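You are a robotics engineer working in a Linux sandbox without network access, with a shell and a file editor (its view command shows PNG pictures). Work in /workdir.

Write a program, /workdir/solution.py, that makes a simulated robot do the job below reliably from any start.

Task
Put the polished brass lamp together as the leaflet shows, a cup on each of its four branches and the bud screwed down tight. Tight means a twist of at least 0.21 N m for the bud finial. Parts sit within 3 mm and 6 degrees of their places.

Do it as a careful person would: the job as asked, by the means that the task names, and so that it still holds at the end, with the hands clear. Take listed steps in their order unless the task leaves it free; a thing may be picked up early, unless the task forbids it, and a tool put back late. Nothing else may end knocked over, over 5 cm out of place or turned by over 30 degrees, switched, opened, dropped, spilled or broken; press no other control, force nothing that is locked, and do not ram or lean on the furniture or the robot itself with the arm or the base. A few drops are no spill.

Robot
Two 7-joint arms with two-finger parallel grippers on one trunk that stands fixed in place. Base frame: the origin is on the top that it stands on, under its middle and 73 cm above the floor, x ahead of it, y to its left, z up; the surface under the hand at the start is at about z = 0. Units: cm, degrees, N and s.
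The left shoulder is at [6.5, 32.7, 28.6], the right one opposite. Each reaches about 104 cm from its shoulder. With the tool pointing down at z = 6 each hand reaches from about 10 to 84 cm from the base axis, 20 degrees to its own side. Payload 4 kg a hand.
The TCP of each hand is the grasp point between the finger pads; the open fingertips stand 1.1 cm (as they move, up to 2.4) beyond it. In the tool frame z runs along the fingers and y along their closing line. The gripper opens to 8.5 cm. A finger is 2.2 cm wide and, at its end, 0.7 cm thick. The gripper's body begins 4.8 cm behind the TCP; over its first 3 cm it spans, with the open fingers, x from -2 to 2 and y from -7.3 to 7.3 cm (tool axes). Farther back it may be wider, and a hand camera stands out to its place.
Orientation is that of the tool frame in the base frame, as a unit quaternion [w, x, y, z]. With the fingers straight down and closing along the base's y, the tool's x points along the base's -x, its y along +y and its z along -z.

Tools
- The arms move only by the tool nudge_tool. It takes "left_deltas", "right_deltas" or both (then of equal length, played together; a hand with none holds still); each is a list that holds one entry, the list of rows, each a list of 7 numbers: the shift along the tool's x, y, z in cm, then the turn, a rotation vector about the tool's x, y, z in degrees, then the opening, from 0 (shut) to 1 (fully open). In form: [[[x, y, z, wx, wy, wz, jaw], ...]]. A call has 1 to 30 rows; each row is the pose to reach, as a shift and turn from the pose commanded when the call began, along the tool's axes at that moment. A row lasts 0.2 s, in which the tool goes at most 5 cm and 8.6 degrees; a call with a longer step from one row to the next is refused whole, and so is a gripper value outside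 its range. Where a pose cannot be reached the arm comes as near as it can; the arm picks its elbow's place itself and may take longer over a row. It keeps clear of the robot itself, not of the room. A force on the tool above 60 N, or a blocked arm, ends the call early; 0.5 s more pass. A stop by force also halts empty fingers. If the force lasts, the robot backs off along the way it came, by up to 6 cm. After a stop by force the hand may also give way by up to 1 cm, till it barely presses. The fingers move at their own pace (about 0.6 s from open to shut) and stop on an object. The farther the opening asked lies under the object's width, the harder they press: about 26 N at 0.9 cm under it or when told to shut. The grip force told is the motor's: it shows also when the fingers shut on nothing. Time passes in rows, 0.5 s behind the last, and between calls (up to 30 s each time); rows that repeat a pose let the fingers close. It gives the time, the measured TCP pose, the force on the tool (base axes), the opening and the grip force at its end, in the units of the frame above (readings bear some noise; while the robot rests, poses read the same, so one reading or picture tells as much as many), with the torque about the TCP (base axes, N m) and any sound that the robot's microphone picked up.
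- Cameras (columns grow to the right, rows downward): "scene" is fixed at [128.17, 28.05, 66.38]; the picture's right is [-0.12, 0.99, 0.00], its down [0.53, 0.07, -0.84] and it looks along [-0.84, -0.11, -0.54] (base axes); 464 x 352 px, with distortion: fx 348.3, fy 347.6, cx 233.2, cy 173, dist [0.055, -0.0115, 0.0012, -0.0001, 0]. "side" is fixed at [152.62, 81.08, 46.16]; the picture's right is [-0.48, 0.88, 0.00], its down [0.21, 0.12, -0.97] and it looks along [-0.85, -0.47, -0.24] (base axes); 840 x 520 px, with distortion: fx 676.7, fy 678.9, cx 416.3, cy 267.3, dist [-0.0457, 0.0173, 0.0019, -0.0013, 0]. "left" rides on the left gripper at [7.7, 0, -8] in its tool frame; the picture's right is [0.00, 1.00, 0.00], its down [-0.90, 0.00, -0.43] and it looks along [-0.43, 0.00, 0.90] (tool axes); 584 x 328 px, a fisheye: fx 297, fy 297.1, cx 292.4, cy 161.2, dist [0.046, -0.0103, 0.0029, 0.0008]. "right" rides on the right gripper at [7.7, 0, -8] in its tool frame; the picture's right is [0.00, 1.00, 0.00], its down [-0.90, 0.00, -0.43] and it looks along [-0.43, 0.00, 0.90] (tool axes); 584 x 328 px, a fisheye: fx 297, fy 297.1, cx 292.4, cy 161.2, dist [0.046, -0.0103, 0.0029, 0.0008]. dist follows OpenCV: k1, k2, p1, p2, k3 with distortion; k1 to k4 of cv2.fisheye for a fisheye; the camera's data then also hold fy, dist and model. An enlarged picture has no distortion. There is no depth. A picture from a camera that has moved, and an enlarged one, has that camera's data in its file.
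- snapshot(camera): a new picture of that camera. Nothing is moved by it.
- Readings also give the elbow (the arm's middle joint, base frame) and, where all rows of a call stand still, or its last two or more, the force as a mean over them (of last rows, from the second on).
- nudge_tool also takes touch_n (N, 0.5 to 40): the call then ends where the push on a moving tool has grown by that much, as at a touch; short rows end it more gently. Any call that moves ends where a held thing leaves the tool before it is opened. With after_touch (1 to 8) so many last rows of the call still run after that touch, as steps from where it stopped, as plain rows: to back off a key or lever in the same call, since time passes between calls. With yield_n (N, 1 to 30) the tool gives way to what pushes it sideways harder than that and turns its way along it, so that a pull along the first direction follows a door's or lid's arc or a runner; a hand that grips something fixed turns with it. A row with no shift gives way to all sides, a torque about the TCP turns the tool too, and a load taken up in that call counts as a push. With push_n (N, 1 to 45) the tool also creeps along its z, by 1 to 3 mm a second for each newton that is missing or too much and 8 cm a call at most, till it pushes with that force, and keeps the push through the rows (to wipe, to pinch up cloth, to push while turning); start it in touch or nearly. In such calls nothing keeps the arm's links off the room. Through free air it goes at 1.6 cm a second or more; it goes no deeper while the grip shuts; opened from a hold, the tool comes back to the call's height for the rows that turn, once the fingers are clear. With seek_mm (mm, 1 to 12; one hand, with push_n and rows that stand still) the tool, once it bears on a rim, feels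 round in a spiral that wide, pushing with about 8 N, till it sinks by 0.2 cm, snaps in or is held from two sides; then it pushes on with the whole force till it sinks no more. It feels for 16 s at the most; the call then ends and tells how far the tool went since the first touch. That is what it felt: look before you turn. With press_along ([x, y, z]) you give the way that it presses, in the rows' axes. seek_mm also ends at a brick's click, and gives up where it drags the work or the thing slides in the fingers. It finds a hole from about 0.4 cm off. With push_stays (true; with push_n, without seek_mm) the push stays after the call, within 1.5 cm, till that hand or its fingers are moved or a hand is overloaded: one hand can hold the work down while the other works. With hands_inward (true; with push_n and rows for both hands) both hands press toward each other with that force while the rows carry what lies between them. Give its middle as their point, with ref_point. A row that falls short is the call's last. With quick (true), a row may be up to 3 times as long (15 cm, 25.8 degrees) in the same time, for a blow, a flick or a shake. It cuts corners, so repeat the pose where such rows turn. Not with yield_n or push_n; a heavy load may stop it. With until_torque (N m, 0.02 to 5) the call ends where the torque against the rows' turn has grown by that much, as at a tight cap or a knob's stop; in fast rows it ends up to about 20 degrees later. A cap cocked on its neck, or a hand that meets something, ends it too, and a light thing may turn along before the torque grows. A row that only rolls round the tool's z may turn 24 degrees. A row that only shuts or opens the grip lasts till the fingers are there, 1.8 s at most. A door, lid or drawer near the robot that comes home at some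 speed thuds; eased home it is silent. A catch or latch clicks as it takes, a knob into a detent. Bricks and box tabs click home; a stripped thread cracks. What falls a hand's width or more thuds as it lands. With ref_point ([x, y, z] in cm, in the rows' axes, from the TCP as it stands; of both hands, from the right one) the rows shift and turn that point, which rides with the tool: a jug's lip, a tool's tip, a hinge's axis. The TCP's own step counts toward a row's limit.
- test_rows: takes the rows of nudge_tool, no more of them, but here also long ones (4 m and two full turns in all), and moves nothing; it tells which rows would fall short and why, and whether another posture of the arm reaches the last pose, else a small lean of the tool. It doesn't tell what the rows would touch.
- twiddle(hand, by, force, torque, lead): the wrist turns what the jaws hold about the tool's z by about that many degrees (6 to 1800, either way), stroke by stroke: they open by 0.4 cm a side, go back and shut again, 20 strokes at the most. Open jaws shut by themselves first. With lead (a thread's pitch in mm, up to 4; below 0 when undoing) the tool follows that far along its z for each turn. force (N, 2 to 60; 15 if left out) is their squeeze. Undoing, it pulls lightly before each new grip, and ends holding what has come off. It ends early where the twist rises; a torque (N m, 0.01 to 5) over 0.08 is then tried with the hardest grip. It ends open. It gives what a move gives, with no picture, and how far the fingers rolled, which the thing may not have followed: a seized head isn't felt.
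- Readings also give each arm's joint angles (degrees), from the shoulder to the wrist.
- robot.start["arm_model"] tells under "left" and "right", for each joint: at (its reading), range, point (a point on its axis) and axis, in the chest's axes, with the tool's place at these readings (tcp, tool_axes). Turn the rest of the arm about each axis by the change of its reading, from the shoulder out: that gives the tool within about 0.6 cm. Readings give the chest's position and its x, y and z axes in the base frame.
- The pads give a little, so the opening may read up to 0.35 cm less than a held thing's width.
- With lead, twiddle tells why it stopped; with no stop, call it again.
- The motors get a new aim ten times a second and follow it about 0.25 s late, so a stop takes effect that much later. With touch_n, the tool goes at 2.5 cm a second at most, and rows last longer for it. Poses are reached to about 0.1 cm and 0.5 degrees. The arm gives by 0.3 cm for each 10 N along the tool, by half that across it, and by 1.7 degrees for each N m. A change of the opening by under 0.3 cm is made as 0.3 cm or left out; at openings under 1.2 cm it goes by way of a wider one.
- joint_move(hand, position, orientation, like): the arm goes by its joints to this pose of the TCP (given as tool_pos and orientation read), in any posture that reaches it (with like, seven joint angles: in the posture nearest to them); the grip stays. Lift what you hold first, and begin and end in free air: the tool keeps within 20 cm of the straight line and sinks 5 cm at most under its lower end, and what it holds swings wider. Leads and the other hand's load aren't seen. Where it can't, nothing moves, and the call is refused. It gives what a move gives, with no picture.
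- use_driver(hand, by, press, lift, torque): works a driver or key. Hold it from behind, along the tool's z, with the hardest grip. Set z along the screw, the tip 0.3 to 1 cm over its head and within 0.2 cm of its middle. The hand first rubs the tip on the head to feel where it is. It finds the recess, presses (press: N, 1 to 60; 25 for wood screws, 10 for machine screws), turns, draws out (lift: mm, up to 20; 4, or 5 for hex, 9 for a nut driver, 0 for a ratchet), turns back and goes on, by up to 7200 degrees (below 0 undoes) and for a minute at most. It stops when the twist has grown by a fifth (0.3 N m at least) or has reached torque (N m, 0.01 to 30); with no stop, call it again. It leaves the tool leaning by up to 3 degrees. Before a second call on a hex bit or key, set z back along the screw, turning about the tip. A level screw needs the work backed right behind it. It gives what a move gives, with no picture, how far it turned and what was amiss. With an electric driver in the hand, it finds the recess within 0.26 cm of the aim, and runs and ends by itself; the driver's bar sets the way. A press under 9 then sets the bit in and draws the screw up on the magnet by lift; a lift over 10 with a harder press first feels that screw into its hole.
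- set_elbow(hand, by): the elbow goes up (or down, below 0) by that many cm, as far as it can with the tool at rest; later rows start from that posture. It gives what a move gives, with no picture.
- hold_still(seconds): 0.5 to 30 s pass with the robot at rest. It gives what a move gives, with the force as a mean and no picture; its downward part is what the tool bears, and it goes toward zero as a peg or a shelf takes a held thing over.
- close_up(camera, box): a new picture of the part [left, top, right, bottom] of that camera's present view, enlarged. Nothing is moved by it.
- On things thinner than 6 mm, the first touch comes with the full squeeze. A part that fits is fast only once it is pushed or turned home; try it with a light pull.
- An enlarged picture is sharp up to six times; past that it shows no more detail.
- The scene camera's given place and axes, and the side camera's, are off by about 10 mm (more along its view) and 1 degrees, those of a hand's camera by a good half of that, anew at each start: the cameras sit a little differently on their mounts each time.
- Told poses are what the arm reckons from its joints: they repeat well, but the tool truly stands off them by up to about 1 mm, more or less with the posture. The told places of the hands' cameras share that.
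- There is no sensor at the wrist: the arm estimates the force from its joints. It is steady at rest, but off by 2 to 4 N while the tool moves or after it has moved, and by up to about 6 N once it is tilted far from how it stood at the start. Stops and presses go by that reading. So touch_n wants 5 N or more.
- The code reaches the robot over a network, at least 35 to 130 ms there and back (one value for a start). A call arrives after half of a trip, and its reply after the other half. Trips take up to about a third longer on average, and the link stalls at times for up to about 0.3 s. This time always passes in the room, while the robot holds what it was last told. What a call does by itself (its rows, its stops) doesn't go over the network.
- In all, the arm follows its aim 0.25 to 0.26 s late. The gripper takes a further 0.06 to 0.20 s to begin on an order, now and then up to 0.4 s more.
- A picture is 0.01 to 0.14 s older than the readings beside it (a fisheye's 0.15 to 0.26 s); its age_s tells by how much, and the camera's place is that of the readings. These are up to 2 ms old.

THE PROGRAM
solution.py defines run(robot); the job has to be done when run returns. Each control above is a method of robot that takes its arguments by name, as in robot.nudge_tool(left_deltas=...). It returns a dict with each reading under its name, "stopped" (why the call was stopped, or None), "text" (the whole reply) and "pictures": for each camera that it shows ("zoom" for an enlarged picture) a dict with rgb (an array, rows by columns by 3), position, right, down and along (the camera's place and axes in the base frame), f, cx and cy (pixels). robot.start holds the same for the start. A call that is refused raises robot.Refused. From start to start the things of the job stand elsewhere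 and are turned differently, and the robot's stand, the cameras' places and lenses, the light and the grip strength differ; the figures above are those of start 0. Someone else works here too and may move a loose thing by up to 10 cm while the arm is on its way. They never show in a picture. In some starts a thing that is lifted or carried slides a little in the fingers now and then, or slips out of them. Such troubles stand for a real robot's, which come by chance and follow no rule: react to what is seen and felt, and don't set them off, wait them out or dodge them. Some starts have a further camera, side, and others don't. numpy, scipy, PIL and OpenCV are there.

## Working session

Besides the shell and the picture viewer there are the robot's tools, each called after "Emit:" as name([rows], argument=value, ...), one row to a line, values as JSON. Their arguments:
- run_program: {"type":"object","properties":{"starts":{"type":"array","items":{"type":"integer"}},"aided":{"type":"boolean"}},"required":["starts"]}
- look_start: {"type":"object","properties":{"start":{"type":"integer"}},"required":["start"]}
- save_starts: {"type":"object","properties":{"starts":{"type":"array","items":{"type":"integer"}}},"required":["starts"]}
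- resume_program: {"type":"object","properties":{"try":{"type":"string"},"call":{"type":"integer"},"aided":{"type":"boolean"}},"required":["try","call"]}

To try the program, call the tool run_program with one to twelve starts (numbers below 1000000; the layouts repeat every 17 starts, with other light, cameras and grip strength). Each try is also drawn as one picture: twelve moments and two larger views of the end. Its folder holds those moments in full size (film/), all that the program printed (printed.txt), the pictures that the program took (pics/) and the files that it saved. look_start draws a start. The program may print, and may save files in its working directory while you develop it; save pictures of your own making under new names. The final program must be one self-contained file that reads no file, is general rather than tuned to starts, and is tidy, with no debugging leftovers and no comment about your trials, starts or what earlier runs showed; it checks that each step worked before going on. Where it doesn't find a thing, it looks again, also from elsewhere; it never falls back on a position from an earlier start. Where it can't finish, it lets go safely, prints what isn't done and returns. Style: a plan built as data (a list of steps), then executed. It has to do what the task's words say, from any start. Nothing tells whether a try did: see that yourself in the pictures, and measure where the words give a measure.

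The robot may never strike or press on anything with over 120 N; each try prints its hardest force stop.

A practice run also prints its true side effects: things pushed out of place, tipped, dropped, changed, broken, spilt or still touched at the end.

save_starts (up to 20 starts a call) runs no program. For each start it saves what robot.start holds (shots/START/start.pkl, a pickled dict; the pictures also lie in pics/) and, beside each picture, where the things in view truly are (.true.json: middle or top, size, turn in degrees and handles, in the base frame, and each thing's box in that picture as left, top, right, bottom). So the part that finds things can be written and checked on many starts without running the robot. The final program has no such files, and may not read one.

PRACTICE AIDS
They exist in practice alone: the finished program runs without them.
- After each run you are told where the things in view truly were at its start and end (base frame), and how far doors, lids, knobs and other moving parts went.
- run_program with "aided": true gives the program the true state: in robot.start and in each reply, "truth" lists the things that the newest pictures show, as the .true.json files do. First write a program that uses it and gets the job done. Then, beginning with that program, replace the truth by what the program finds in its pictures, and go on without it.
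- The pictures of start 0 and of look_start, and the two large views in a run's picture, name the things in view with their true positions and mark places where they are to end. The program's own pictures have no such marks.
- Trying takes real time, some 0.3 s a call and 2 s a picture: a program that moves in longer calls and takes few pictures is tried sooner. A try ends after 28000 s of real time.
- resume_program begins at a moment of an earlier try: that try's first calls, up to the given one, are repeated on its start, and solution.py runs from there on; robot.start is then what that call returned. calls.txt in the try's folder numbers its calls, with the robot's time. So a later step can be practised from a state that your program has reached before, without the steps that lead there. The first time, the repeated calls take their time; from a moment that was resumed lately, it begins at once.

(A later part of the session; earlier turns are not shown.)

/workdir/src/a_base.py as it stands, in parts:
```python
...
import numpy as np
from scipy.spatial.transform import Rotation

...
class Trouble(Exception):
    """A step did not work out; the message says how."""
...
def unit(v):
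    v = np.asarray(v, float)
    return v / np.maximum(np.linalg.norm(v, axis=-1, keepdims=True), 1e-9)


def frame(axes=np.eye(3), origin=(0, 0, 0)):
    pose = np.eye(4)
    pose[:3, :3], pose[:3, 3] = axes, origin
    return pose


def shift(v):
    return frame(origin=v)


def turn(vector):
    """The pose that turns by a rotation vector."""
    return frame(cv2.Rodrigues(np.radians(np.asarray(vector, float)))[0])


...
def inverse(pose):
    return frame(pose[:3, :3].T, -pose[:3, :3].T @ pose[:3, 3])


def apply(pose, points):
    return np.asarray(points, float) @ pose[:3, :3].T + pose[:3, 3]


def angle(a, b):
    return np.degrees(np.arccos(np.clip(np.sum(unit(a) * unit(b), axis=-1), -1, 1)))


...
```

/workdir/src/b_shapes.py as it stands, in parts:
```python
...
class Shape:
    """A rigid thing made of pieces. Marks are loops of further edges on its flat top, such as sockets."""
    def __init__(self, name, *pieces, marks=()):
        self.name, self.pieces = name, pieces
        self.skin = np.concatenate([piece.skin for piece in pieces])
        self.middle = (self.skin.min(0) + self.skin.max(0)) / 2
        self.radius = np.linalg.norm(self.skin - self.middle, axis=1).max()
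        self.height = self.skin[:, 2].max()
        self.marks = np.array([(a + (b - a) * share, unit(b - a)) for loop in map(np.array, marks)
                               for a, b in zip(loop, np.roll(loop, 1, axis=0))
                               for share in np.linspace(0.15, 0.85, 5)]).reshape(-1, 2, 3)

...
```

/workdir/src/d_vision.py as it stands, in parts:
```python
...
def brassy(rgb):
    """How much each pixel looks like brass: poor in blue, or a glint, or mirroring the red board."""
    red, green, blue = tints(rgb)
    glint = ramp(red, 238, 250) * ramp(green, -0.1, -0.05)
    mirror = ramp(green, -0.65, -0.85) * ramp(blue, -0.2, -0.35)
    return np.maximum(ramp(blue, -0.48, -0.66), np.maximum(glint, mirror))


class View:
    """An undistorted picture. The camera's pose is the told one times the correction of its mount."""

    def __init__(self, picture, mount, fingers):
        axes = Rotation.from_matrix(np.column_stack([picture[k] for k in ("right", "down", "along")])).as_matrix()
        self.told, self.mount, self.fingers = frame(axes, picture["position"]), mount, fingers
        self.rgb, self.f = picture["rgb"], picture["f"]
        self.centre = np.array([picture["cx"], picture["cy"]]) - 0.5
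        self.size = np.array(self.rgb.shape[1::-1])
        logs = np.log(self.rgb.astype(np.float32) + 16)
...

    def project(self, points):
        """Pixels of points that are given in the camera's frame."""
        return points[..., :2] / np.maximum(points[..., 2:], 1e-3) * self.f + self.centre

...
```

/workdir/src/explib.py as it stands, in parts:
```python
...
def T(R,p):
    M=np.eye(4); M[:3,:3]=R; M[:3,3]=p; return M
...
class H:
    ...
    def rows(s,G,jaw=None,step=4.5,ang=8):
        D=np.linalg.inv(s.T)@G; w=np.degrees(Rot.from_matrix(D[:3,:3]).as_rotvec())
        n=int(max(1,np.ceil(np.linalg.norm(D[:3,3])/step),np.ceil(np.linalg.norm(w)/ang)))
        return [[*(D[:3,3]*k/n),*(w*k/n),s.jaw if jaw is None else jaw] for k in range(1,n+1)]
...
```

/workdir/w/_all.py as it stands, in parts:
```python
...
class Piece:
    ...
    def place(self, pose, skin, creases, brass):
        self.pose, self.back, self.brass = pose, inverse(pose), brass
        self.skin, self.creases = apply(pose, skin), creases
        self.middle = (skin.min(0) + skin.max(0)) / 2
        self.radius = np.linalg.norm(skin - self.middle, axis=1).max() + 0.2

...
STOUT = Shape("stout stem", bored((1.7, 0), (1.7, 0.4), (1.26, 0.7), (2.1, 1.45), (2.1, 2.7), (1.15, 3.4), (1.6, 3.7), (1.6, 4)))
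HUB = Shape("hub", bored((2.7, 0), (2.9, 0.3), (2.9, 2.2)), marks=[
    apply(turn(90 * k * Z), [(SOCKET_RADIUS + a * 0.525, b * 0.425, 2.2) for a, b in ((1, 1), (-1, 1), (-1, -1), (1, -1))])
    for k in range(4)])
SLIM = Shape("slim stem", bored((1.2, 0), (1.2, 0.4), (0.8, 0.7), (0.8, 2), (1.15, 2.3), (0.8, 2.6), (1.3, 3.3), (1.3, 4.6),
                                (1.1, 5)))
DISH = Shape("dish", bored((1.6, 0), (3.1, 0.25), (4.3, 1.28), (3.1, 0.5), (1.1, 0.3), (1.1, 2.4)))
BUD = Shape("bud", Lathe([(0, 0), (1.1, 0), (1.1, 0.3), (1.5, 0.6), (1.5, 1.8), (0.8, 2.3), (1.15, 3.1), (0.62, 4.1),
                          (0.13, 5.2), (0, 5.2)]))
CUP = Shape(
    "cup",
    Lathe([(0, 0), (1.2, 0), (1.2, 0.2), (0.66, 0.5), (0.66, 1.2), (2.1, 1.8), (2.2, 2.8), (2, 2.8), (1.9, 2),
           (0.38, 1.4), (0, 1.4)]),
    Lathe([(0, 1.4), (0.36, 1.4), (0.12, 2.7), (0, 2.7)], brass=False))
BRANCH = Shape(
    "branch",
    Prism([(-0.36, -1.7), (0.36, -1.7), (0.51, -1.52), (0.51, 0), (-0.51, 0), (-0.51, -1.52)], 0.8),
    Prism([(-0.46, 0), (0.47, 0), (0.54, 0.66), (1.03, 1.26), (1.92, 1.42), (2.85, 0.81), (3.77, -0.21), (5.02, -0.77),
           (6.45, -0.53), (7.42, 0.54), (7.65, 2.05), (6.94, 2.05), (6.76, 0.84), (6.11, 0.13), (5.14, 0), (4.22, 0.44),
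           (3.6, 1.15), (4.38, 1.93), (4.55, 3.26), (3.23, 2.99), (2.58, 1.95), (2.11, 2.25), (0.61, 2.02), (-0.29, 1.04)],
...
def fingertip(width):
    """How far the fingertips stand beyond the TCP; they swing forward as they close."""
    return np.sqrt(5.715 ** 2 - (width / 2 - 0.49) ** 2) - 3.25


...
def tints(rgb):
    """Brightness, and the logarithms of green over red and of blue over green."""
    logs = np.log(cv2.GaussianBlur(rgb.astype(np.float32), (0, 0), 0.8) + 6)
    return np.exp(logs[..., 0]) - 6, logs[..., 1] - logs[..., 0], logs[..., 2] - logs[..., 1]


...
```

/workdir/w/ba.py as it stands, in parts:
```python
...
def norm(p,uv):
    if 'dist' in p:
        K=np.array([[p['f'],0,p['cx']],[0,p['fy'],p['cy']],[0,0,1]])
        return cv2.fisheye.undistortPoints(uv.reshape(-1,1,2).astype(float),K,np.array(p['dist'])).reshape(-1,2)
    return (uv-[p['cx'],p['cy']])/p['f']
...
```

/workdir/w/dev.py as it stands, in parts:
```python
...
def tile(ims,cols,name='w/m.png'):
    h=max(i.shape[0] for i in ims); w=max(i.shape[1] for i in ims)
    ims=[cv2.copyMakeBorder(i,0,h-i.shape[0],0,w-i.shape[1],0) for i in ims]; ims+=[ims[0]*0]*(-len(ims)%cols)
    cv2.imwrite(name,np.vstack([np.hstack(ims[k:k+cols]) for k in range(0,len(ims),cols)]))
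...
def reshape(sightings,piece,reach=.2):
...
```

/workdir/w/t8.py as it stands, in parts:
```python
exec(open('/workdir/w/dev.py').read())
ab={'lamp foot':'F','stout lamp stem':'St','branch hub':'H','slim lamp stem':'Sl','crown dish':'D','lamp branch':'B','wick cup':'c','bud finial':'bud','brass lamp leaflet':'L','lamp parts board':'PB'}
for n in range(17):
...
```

```bash
cd /workdir; python - <<'E'
s=open('src/d_vision.py').read()
s=s.replace('''class View:
''','''def stitched(pictures, f=560):
    """One wide picture out of enlarged ones that were taken from the same place."""
    corners = np.array([(np.array([(0, 0), p["rgb"].shape[1::-1]]) - (p["cx"], p["cy"])) / p["f"] for p in pictures])
    low, high = np.clip(corners[:, 0].min(0), -1, 1) * f, np.clip(corners[:, 1].max(0), -1, 1) * f
    size = tuple((high - low).astype(int))
    total, weights = np.zeros((*size[::-1], 3), np.float32), np.zeros(size[::-1], np.float32)
    for p, (corner, _) in zip(pictures, corners):
        scale = f / p["f"]
        warp = np.c_[np.eye(2) * scale, corner * f - low + (scale - 1) / 2]
        filled = cv2.copyMakeBorder(np.uint8(p["rgb"].max(2) > 0)[1:-1, 1:-1], 1, 1, 1, 1, cv2.BORDER_CONSTANT)
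        filled = cv2.morphologyEx(filled, cv2.MORPH_CLOSE, np.ones((9, 9)), borderValue=0)
        weight = cv2.warpAffine(np.minimum(cv2.distanceTransform(filled, cv2.DIST_L2, 3), 40) * p["f"] ** 4, warp, size)
        total += cv2.warpAffine(p["rgb"], warp, size, flags=cv2.INTER_CUBIC) * weight[..., None]
        weights += weight
    return dict(pictures[0], rgb=np.uint8(total / (weights[..., None] + 1) + 0.5), f=f, cx=-low[0], cy=-low[1])


class View:
''')
open('src/d_vision.py','w').write(s)
E
cat > w/t12.py <<'E'
exec(open('/workdir/w/dev.py').read())
L=pickle.load(open('/workdir/runs/009_start14/log.pkl','rb'))
S=[p for p in L if p['tag']=='station']
print([(round(p['f']),round(p['cx']),round(p['cy']),int(p['rgb'].mean())) for p in S[:8]])
ims=[]
for k in range(0,len(S),8):
    t=time.time(); p=stitched(S[k:k+8]); print(p['rgb'].shape,time.time()-t); ims.append(cv2.resize(p['rgb'][:,:,::-1],None,fx=.55,fy=.55,interpolation=cv2.INTER_AREA))
tile(ims,3)
E
python w/t12.py
```

```text
[(453, 630, 440, 81), (604, 426, 450, 96), (605, 160, 449, 100), (454, -46, 440, 81), (448, 630, 131, 84), (599, 426, 120, 110), (600, 160, 121, 100), (449, -45, 131, 81)]
(1104, 1120, 3) 0.254819393157959
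(1104, 1120, 3) 0.22514653205871582
(1104, 1120, 3) 0.23563218116760254
(1104, 1120, 3) 0.20867681503295898
(1104, 1120, 3) 0.21905136108398438
(1104, 1120, 3) 0.21266627311706543
```

View /workdir/w/m.png

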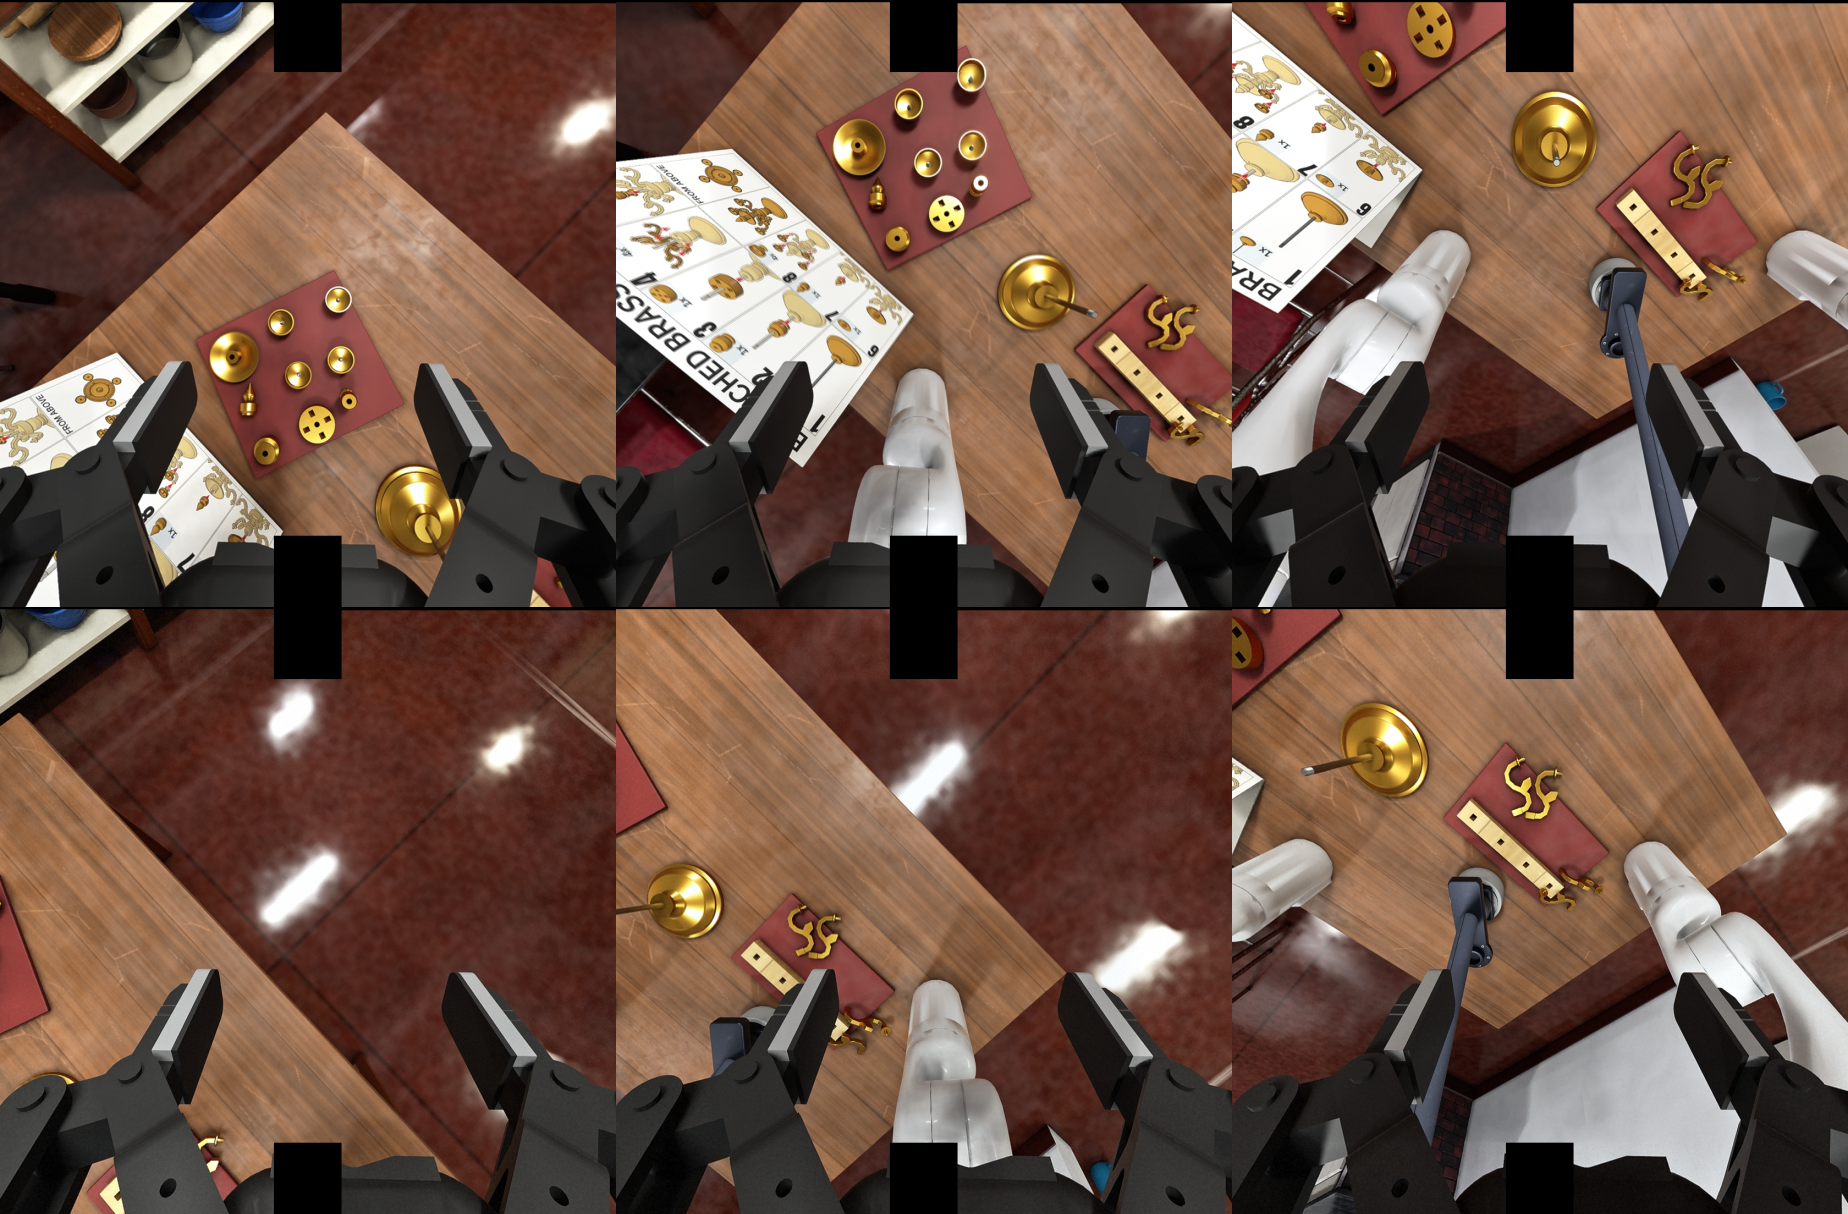

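```bash
cd /workdir; cat > w/t13.py <<'E'
exec(open('/workdir/w/dev.py').read())
for n in range(37):
    s=pickle.load(open(f'/workdir/shots/{n}/start.pkl','rb')); o=[]
    for side in ('left','right'):
        r,g,b=tints(s['pictures'][side]['rgb'])
        m=(abs(g+.42)<.25)&(abs(b+.38)<.25)&(r>70)&(abs(b-g)<.3); m2=(b-g>.6)&(r>100); m3=(abs(g)<.2)&(abs(b)<.2)&(r>170)
        f=lambda m:(' '.join('%5.2f'%np.median(v[m]) for v in (g,b))+' %3d'%np.median(r[m]) if m.sum()>1500 else ' '*15)
        o.append(f(m)+' | '+f(m2)+' | '+f(m3))
    print('%2d'%n,' || '.join(o))
E
python w/t13.py
```

```text
 0 -0.31 -0.26 151 | -0.66 -0.03 135 | -0.01 -0.02 243 || -0.30 -0.27 174 | -0.78 -0.06 149 | -0.17 -0.14 189
 1 -0.32 -0.31 138 |                 | -0.01 -0.04 221 || -0.37 -0.34 139 | -0.69 -0.06 135 | -0.04 -0.03 239
 2 -0.31 -0.25 151 | -0.66 -0.04 143 | -0.02 -0.02 233 || -0.32 -0.25 179 | -0.76 -0.04 157 | -0.08 -0.09 224
 3 -0.29 -0.26 149 | -0.65 -0.03 117 | -0.00 -0.03 235 || -0.28 -0.23 179 | -0.77 -0.03 155 | -0.16 -0.12 193
 4 -0.30 -0.30 176 | -0.73 -0.07 166 | -0.00 -0.02 233 || -0.33 -0.31 186 | -0.67 -0.06 197 | -0.00 -0.01 253
 5 -0.32 -0.29 146 | -0.74 -0.05 150 | -0.03 -0.04 237 || -0.34 -0.31 155 | -0.70 -0.04 147 | -0.04 -0.04 230
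 6 -0.33 -0.30 146 | -0.77 -0.06 129 | -0.01 -0.03 242 || -0.37 -0.37 138 | -0.72 -0.08 146 | -0.03 -0.06 239
 7 -0.34 -0.29 184 | -0.73 -0.06 168 | -0.00 -0.00 253 || -0.26 -0.22 164 | -0.67 -0.02 144 |  0.01 -0.01 230
 8 -0.31 -0.30 151 | -0.75 -0.07 142 | -0.00 -0.03 198 || -0.35 -0.32 151 | -0.70 -0.08 157 | -0.04 -0.05 229
 9 -0.35 -0.32 149 | -0.79 -0.08 136 | -0.05 -0.05 238 || -0.37 -0.34 148 | -0.70 -0.06 154 | -0.05 -0.05 244
10 -0.32 -0.30 162 |                 | -0.02 -0.04 217 || -0.31 -0.30 137 | -0.66 -0.04 140 |  0.00 -0.02 208
11 -0.31 -0.29 164 | -0.71 -0.05 156 | -0.00 -0.02 251 || -0.36 -0.32 146 | -0.74 -0.06 128 | -0.05 -0.04 231
12 -0.34 -0.31 149 | -0.71 -0.09 124 | -0.03 -0.04 223 || -0.36 -0.31 196 | -0.85 -0.11 164 | -0.09 -0.10 236
13 -0.30 -0.28 161 |                 | -0.02 -0.05 219 || -0.29 -0.28 209 | -0.76 -0.08 170 | -0.16 -0.16 230
14 -0.30 -0.28 152 | -0.66 -0.05 142 | -0.01 -0.02 233 || -0.29 -0.27 175 | -0.74 -0.06 140 | -0.15 -0.14 203
15 -0.35 -0.32 174 | -0.78 -0.07 123 | -0.03 -0.03 248 || -0.34 -0.34 132 | -0.73 -0.07 125 | -0.02 -0.04 215
16 -0.35 -0.33 154 | -0.79 -0.09 138 | -0.04 -0.05 225 || -0.30 -0.29 141 | -0.71 -0.07 131 |  0.00 -0.04 210
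17 -0.30 -0.28 158 |                 | -0.00 -0.02 248 || -0.30 -0.27 185 | -0.75 -0.07 151 | -0.10 -0.11 216
18 -0.32 -0.26 171 | -0.75 -0.03 137 | -0.00 -0.00 254 || -0.35 -0.32 126 | -0.69 -0.04 125 | -0.02 -0.03 231
19 -0.30 -0.28 154 |                 | -0.01 -0.03 225 || -0.30 -0.29 168 | -0.76 -0.09 141 | -0.14 -0.15 189
20 -0.37 -0.35 157 | -0.73 -0.11 128 | -0.07 -0.07 243 || -0.31 -0.28 191 | -0.76 -0.08 155 | -0.12 -0.12 224
21 -0.35 -0.34 142 | -0.78 -0.10 134 | -0.04 -0.06 223 || -0.36 -0.37 164 |                 | -0.03 -0.06 247
22 -0.31 -0.32 161 | -0.78 -0.10 133 | -0.01 -0.06 224 || -0.28 -0.26 153 | -0.69 -0.04 115 |  0.01 -0.01 230
23 -0.37 -0.32 161 | -0.80 -0.09 143 | -0.07 -0.08 228 || -0.29 -0.26 130 | -0.64  0.00 129 |  0.02  0.00 211
24 -0.37 -0.30 147 |                 | -0.06 -0.02 233 || -0.34 -0.32 174 | -0.72 -0.08 149 | -0.02 -0.05 247
25 -0.33 -0.32 168 | -0.77 -0.08 122 | -0.02 -0.04 214 || -0.34 -0.35 160 |                 | -0.02 -0.06 232
26 -0.35 -0.34 140 | -0.84 -0.11 109 | -0.03 -0.06 215 || -0.36 -0.34 162 | -0.77 -0.08 122 | -0.03 -0.04 247
27 -0.32 -0.33 155 |                 | -0.02 -0.06 219 || -0.31 -0.30 136 | -0.65 -0.04 138 | -0.01 -0.03 209
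28 -0.32 -0.28 154 | -0.75 -0.05 130 | -0.02 -0.03 237 || -0.30 -0.27 146 | -0.67 -0.02 118 | -0.00 -0.01 226
29 -0.28 -0.26 163 | -0.70 -0.04 119 |  0.01 -0.02 243 || -0.31 -0.27 214 | -0.79 -0.08 188 | -0.16 -0.14 242
30 -0.36 -0.32 158 | -0.71 -0.10 131 | -0.06 -0.06 237 || -0.39 -0.34 180 | -0.89 -0.13 151 | -0.09 -0.07 244
31 -0.30 -0.30 141 |                 | -0.00 -0.05 226 || -0.29 -0.28 165 | -0.74 -0.07 134 | -0.14 -0.14 188
32 -0.33 -0.33 164 | -0.76 -0.10 151 | -0.02 -0.06 226 || -0.31 -0.33 176 | -0.71 -0.08 141 | -0.00 -0.01 252
33 -0.32 -0.30 150 | -0.78 -0.07 111 | -0.01 -0.04 212 || -0.32 -0.30 183 |                 | -0.00 -0.01 254
34 -0.33 -0.29 157 | -0.69 -0.07 143 | -0.03 -0.05 237 || -0.31 -0.27 164 | -0.75 -0.05 143 | -0.04 -0.06 205
35 -0.31 -0.30 155 | -0.74 -0.07 136 | -0.01 -0.04 243 || -0.32 -0.32 149 | -0.66 -0.04 129 | -0.00 -0.03 248
36 -0.31 -0.27 164 |                 | -0.02 -0.03 235 || -0.32 -0.27 175 | -0.77 -0.07 149 | -0.05 -0.06 221
```

```bash
cd /workdir; python - <<'E'
s=open('src/d_vision.py').read()
a=s.index('def stitched'); b=s.index('    def project(self')
s=s[:a]+'''def stitched(pictures, f=540, size=(1020, 780)):
    """One wide picture out of enlarged ones that were taken from the same place."""
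    rgb, centre = np.zeros((*size[::-1], 3), np.uint8), np.array(size) / 2
    for p in pictures:
        scale = f / p["f"]
        warp = np.c_[np.eye(2) * scale, centre - 0.5 - (np.array([p["cx"], p["cy"]]) - 0.5) * scale]
        cv2.warpAffine(p["rgb"], warp, size, rgb, cv2.INTER_CUBIC, cv2.BORDER_TRANSPARENT)
    return dict(pictures[0], rgb=rgb, f=f, cx=centre[0], cy=centre[1])


def told_camera(picture):
    axes = np.column_stack([picture[k] for k in ("right", "down", "along")])
    return frame(Rotation.from_matrix(axes).as_matrix(), picture["position"])


class View:
    """An undistorted picture of a hand's camera, whose pose is the told one times the correction of its mount."""

    def __init__(self, picture, hand):
        self.told, self.hand, self.width = told_camera(picture), hand, round(hand.width, 1)
        self.rgb, self.f = picture["rgb"], picture["f"]
        self.centre = np.array([picture["cx"], picture["cy"]]) - 0.5
        self.size = np.array(self.rgb.shape[1::-1])
        logs = np.log(self.rgb.astype(np.float32) + 16)
        layers = [(logs.mean(2) - 2.7) * 88, (logs[..., 1] - logs[..., 0] + 2) * 88,
                  (logs[..., 2] - logs[..., 1] + 2.3) * 88, brassy(self.rgb) * 255]
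        self.levels = [cv2.GaussianBlur(np.clip(np.dstack(layers), 0, 255).astype(np.uint8), (0, 0), 0.8)]
        for _ in range(3):
            self.levels.append(cv2.pyrDown(self.levels[-1]))

    @property
    def pose(self):
        return self.told @ self.hand.mount

    @property
    def tool(self):
        return self.told @ inverse(self.hand.camera)

    @property
    def fingers(self):
        """The fingers' shape, and their pose in the camera's frame."""
        return fingers(self.width), inverse(self.hand.camera @ self.hand.mount)

'''+s[b:]
open('src/d_vision.py','w').write(s)

s=open('src/a_base.py').read()
s=s.replace('from scipy.spatial.transform','from scipy.sparse.csgraph import dijkstra\nfrom scipy.spatial.transform')
open('src/a_base.py','w').write(s)
E
cat > src/e_room.py <<'E'
# ----------------------------------------------------------------------------------------------------- room

def dull(kind, *sizes, **options):
    return kind(*sizes, **{"step": 1.0, "brass": False, **options})


POST = Shape(
    "post",
    dull(Lathe, [(0, 0), (5, 0), (5, 5), (3.7, 5), (3.7, 10), (0, 10)]),
    dull(block, (-11.9, -3.5, 9.7), (7.3, 3.5, 12)),
    dull(Lathe, [(0, 0), (1.6, 0), (1.6, 90), (0, 90)], shift((-0.5, 0, 11)) @ turn(-14 * Y), step=2))
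ARM_BASE = Shape(
    "arm base",
    dull(Lathe, [(0, 0), (4.8, 0), (4.8, 16), (6.8, 22), (6.8, 34), (0, 36)]),
    dull(block, (-7.5, -2.8, 0), (0, 2.8, 13)))
PARTS_BOARD = Shape("parts board", dull(block, (-13, -14, 0), (13, 14, 0.8)))
BRANCH_BOARD = Shape("branch board", dull(block, (-7.5, -12.5, 0), (7.5, 12.5, 0.8)))
HOLDER = Shape("holder", dull(block, (-5.75, -12, 0.8), (-2.25, 12, 2.6), step=0.6))
LEAFLET = Shape("leaflet", dull(Prism, [(0, 0), (19.3, 0), (19.3, 0.3), (0.6, 0.3), (13.8, 26.3), (13.5, 26.5)], 42))


@dataclass(eq=False)
class Thing:
    """A shape in the room, and the berth that the robot gives it."""
    shape: Shape
    pose: np.ndarray
    berth: float = 0.25

    @property
    def middle(self):
        return apply(self.pose, self.shape.middle)

    def distance(self, points):
        return self.shape.distance(apply(inverse(self.pose), points))

    @property
    def bounds(self):
        corners = apply(self.pose, self.shape.corners)
        return corners.min(0), corners.max(0)


@dataclass
class Balls:
    """An obstacle made of spheres, as rows of x, y, z and radius."""
    rows: np.ndarray
    berth: float

    def distance(self, points):
        return np.min(cdist(points, self.rows[:, :3]) - self.rows[:, 3], axis=1)

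    @property
    def bounds(self):
        return (self.rows[:, :3] - self.rows[:, 3:]).min(0), (self.rows[:, :3] + self.rows[:, 3:]).max(0)


def placed(poses, spheres):
    """Spheres that ride on each of many poses."""
    centres = spheres[:, :3] @ np.swapaxes(poses[..., :3, :3], -1, -2) + poses[..., None, :3, 3]
    return np.concatenate([centres, np.broadcast_to(spheres[:, 3:], (*centres.shape[:-1], 1))], axis=-1)


def clearance(spheres, obstacles, floor=0.12, enough=2.0):
    """For each set of spheres, what is left of its distance to the floor or to an obstacle's berth."""
    flat = spheres.reshape(-1, 4)
    gaps = np.minimum(flat[:, 2] - flat[:, 3] - floor, enough)
    reach = flat[:, 3] + enough
    lows, highs = (flat[:, :3].T - reach).copy(), (flat[:, :3].T + reach).copy()
    for obstacle in obstacles:
        low, high = obstacle.bounds + obstacle.berth * np.array([[-1], [1]])
        near = np.flatnonzero((lows[0] < high[0]) & (highs[0] > low[0]) & (lows[1] < high[1]) & (highs[1] > low[1])
                              & (lows[2] < high[2]) & (highs[2] > low[2]))
        if len(near):
            gaps[near] = np.minimum(gaps[near], obstacle.distance(flat[near, :3]) - flat[near, 3] - obstacle.berth)
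    return gaps.reshape(spheres.shape[:-1]).min(-1)


def chain(start, end, radius, count):
    return np.c_[np.linspace(start, end, count), np.full(count, radius)]


@lru_cache(maxsize=128)
def hand_spheres(width):
    """The fingers, the gripper, its camera and the wrist, in the tool's frame."""
    y, tip = width / 2, fingertip(width)
    rim = [(0, 0), (0.7, 0), (0, 0.7), (1.15, 0.65), *product((0, 1.3), (1.4, 2.1, 2.9, 3.7))]
    knuckle = (4.5 + 0.141 * width, -5.3 - 0.36 * width)
    finger = [[(x, y + out, tip - back, 0) for x in (-1.1, -0.37, 0.37, 1.1) for out, back in rim]]
    for x in (-0.5, 0.5):
        finger += [chain((x, y + 1.5, tip - 4.8), (x, *knuckle), 1.4, 3), [(x, 1.2 + y / 2, -6.3, 1.4)]]
    finger = np.concatenate(finger)
    return np.concatenate([
        finger, finger * (1, -1, 1, 1),
        *(chain((x, -2.4, -5.9), (x, 2.4, -5.9), 1.1, 5) for x in (-1, 0, 1)),
        chain((0, 0, -10.6), (0, 0, -15), 3.9, 3), chain((0, 0, -18), (0, 0, -26), 4.7, 4), [(0, 0, -31, 5.8)],
        chain((-3.8, 0, -9), (-3.8, 0, -10.5), 1.9, 2), chain((4.5, 0, -11.5), (7.6, 0, -9.2), 2.2, 3),
        chain((5.3, -3, -14), (5.3, 3, -14), 2.3, 3)])


@lru_cache(maxsize=16)
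def part_spheres(shape):
    """A thinned-out skin, for checking where a carried part passes."""
    _, first = np.unique(np.round(shape.skin / 0.7), axis=0, return_index=True)
    return np.c_[shape.skin[first], np.zeros(len(first))]


E
cat > src/f_arm.py <<'E'
# ----------------------------------------------------------------------------------------------------- arms

UPPER_ARM, FOREARM, WRIST = 42.07, 31.43, 30.95
JOINT_LOW = np.array([-175, -126, -175, 2, -175, -117, -175])
JOINT_HIGH = np.array([175, 126, 175, 145, 175, 117, 175])
SWIVELS = np.array([0, 20, -20, 40, -40, 60, -60])
WORKSPACE = np.array([(-32, -82, 0), (92, 82, 100)])
HALF_TURN = np.diag([-1.0, -1, 1])


def euler(order, angles):
    matrices = Rotation.from_euler(order, angles.reshape(-1, len(order)), degrees=True).as_matrix()
    return matrices.reshape(*angles.shape[:-1], 3, 3)


def zyz(axes, sign):
    """The angles of a ball joint that turns about z, y and z; the sign is that of the middle one."""
    return np.degrees(np.stack([np.arctan2(sign * axes[..., 1, 2], sign * axes[..., 0, 2]),
                                sign * np.arccos(np.clip(axes[..., 2, 2], -1, 1)),
                                np.arctan2(sign * axes[..., 2, 1], -sign * axes[..., 2, 0])], axis=-1))


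class Arm:
    """The geometry of one arm: ball joints at the shoulder and the wrist, with the elbow between them."""

    def __init__(self, side):
        self.side, self.outward = side, 1 if side == "left" else -1
        self.shoulder = np.array([6, 33 * self.outward, 28.6])
        self.signs = np.array([-1, 1, 1, 1, 1, 1, 1] if side == "left" else [1, 1, -1, 1, -1, 1, -1])

    def forward(self, postures):
        """The elbow and the tool's pose at each posture."""
        q = postures * self.signs
        upper = euler("ZYZ", q[..., :3])
        fore = upper @ euler("Y", q[..., 3:4])
        elbows = self.shoulder + UPPER_ARM * upper[..., 2]
        tools = np.zeros((*q.shape[:-1], 4, 4))
        tools[..., :3, :3], tools[..., 3, 3] = fore @ euler("ZYZ", q[..., 4:]) @ HALF_TURN, 1
        tools[..., :3, 3] = elbows + FOREARM * fore[..., 2] + WRIST * tools[..., :3, 2]
        return elbows, tools

    def solve(self, tools):
        """Postures for each pose of the tool, by the elbow's swivel and the wrist's flip, and the strain of each."""
        reach = (tools[..., :3, 3] - WRIST * tools[..., :3, 2] - self.shoulder)[..., None, :]
        length, ahead = np.linalg.norm(reach, axis=-1, keepdims=True), unit(reach)
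        along = np.minimum((UPPER_ARM ** 2 - FOREARM ** 2 + length ** 2) / (2 * length), UPPER_ARM - 1e-4)
        up, swivel = unit(Z - ahead[..., 2:] * ahead), np.radians(SWIVELS)[:, None]
        out = np.cos(swivel) * up + np.sin(swivel) * np.cross(ahead, up)
        elbows = along * ahead + np.sqrt(UPPER_ARM ** 2 - along ** 2) * out
        hinge = np.cross(out, ahead)
        upper, fore = (np.stack([np.cross(hinge, z), hinge, z], axis=-1) for z in (unit(elbows), unit(reach - elbows)))
        first = np.concatenate([zyz(upper, np.where(upper[..., 2, 0] > 0, -1, 1)),
                                angle(elbows, reach - elbows)[..., None]], axis=-1)
        first[..., 0] = np.where(abs(first[..., 1]) < 0.01, np.degrees(np.arctan2(-hinge[..., 0], hinge[..., 1])),
                                 first[..., 0])
        wrist = np.swapaxes(fore, -1, -2) @ tools[..., None, :3, :3] @ HALF_TURN
        q = np.concatenate([np.concatenate([first, zyz(wrist, flip)], axis=-1) for flip in (1, -1)], axis=-2)
        spare = np.minimum(q - JOINT_LOW, JOINT_HIGH - q).min(-1)
        strain = (np.tile(abs(SWIVELS), 2) / 40 + np.maximum(20 - spare, 0) / 8 + abs(q[..., 4]) / 150
                  + np.maximum(25 - abs(q[..., 5]), 0) / 10)
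        return q * self.signs, np.where(spare > 3, strain, np.inf)

    def links(self, postures):
        """Spheres along the upper arm and the forearm."""
        elbows, tools = self.forward(postures)
        elbows, wrists = elbows[..., None, :], (tools[..., :3, 3] - WRIST * tools[..., :3, 2])[..., None, :]
        centres = np.concatenate([self.shoulder + (elbows - self.shoulder) * np.linspace(0.4, 1, 5)[:, None],
                                  elbows + (wrists - elbows) * np.linspace(0.2, 0.8, 4)[:, None]], axis=-2)
        radii = np.broadcast_to(np.array([5.5, 5, 5, 5.5, 6.8, 5.5, 4.8, 4.6, 4.8])[:, None], (*centres.shape[:-1], 1))
        return np.concatenate([centres, radii], axis=-1)

    def link_room(self, postures, obstacles, floor):
        """The clearance of the links, also from the own wrist and gripper."""
        links, bulk = self.links(postures), placed(self.forward(postures)[1], chain(-18 * Z, 0 * Z, 7, 4))
        own = np.linalg.norm(links[..., :4, None, :3] - bulk[..., None, :, :3], axis=-1).min((-1, -2)) - 14
        return np.minimum(clearance(links, obstacles, floor + 2), own)


def hand_room(tools, spheres, obstacles, floor):
    """The clearance of a hand at each pose, also from the bounds of the space that it may use."""
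    points = tools[..., None, :3, 3] - np.array([[0], [WRIST]]) * tools[..., None, :3, 2]
    inside = np.minimum(points - WORKSPACE[0], WORKSPACE[1] - points)[..., :2].min((-1, -2))
    return np.minimum(clearance(placed(tools, spheres), obstacles, floor), inside)


class Route:
    """Ways in joint space for an arm with what it holds, through postures in free air where need be."""
    MARGIN = 1.5

    def __init__(self, arm, spheres, obstacles, floor):
        self.arm, self.spheres, self.obstacles, self.floor = arm, spheres, obstacles, floor

    def room(self, postures):
        return np.minimum(hand_room(self.arm.forward(postures)[1], self.spheres, self.obstacles, self.floor),
                          self.arm.link_room(postures, self.obstacles, self.floor))

    def open(self, start, end):
        """Whether the even swing between two postures is clear, and one that joint_move would make."""
        postures = np.linspace(start, end, int(abs(end - start).max() / 2.5) + 3)
        tools = self.arm.forward(postures)[1]
        path = tools[:, :3, 3]
        line = path[-1] - path[0]
        share = np.clip((path - path[0]) @ line / (line @ line + 1e-9), 0, 1)
        if (np.linalg.norm(path - path[0] - share[:, None] * line, axis=1).max() > 15
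                or path[:, 2].min() < min(path[0, 2], path[-1, 2]) - 3):
            return False
        room = self.room(postures)
        eased = [room[k] - 0.05 + 0.15 * np.linalg.norm(path - path[k], axis=1) for k in (0, -1)]
        return bool(np.all(room >= np.minimum(self.MARGIN, np.minimum(*eased))))

    def stops(self, start, end, count):
        """Clear postures to go by: above both ends, and strewn about the way between them."""
        rng = np.random.default_rng(count)
        found = []
        for posture in (start, end, (start + end) / 2):
            tool = self.arm.forward(posture)[1]
            options, strain = self.arm.solve(np.array([shift(up * Z) @ tool @ shift(-back * Z)
                                                       for up, back in product((0, 8, 18, 30), (0, 10))][1:]))
            distance = abs(options - posture).sum(-1) + 10 * strain
            found += [q[d.argmin()] for q, d in zip(options, distance) if np.isfinite(d.min())]
        strewn = start + (end - start) * rng.random((count, 1)) + rng.normal(0, (25, 20, 15, 20, 25, 25, 10), (count, 7))
        found = np.clip(np.array([*found, *strewn]), JOINT_LOW + 6, JOINT_HIGH - 6)
        return found[self.room(found) >= self.MARGIN]

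    def find(self, start, end, refused):
        """The postures after the start; swings that begin by going to a refused posture are left out."""
        for count in (0, 40, 160):
            nodes = np.array([start, end, *(self.stops(start, end, count) if count else [])])
            costs = abs(nodes[:, None] - nodes).max(-1) + 30
            for posture in refused:
                costs[0, abs(nodes - posture).max(1) < 5] = np.inf
            checked = set()
            for _ in range(400):
                total, before = dijkstra(costs, indices=0, return_predecessors=True)
                if np.isinf(total[1]):
                    break
                way = [1]
                while way[0]:
                    way.insert(0, before[way[0]])
                for a, b in zip(way, way[1:]):
                    if (a, b) not in checked and not self.open(nodes[a], nodes[b]):
                        costs[a, b] = costs[b, a] = np.inf
                        break
                    checked.add((a, b))
                else:
                    return nodes[way[1:]]
        raise Trouble(f"the {self.arm.side} arm finds no free way")


E
python - <<'E'
s=open('/workdir/src/a_base.py').read()
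s=s.replace('from scipy.spatial.transform','from scipy.spatial.distance import cdist\nfrom scipy.spatial.transform')
open('/workdir/src/a_base.py','w').write(s)
s=open('/workdir/src/b_shapes.py').read()
s=s.replace('''        self.middle = (self.skin.min(0) + self.skin.max(0)) / 2
        self.radius = np.linalg.norm(self.skin - self.middle, axis=1).max()
''','''        self.corners = np.array(list(product(*zip(self.skin.min(0), self.skin.max(0)))))
        self.middle = self.corners.mean(0)
        self.radius = np.linalg.norm(self.skin - self.middle, axis=1).max()
''')
open('/workdir/src/b_shapes.py','w').write(s)
E
cat > w/t14.py <<'E'
t=__import__('time').time()
exec(open('/workdir/w/dev.py').read())
print('load',time.time()-t)
rng=np.random.default_rng(0)
for side in ('left','right'):
    a=Arm(side); q=rng.uniform(JOINT_LOW*.8,JOINT_HIGH*.8,(2000,7)); q[:,3]=rng.uniform(20,130,2000); T=a.forward(q)[1]
    t=time.time(); Q,s=a.solve(T); print(time.time()-t,Q.shape,np.isfinite(s).any(1).mean())
    T2=a.forward(Q)[1]; print(abs(T2-T[:,None]).max())
print(len(hand_spheres(4.)),[len(part_spheres(s)) for s in (STOUT,HUB,SLIM,DISH,BUD,CUP,BRANCH)])
a=Arm('right'); obs=[Thing(POST,np.eye(4),1)]+[Thing(ARM_BASE,shift((6,y,0)),1) for y in (33,-33)]
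r=Route(a,hand_spheres(8.5),obs,10)
t=time.time(); print(r.find(np.array([117.7,-5.1,-1.3,99.2,2.2,84.9,110.2]),np.array([27.9,9.7,0,82.4,0,88,-47.9]),[]),time.time()-t)
E
python w/t14.py
```

```text
load 0.4258096218109131
0.010642051696777344 (2000, 14, 7) 0.993
1.2853718089900212e-11
0.01058053970336914 (2000, 14, 7) 0.996
1.1944223388127284e-11
143 [192, 208, 140, 276, 112, 140, 80]
[[104.362 -17.6   -22.668  93.035  -3.293 111.    106.988]
 [ 27.9     9.7     0.     82.4     0.     88.    -47.9  ]] 0.06160449981689453
```

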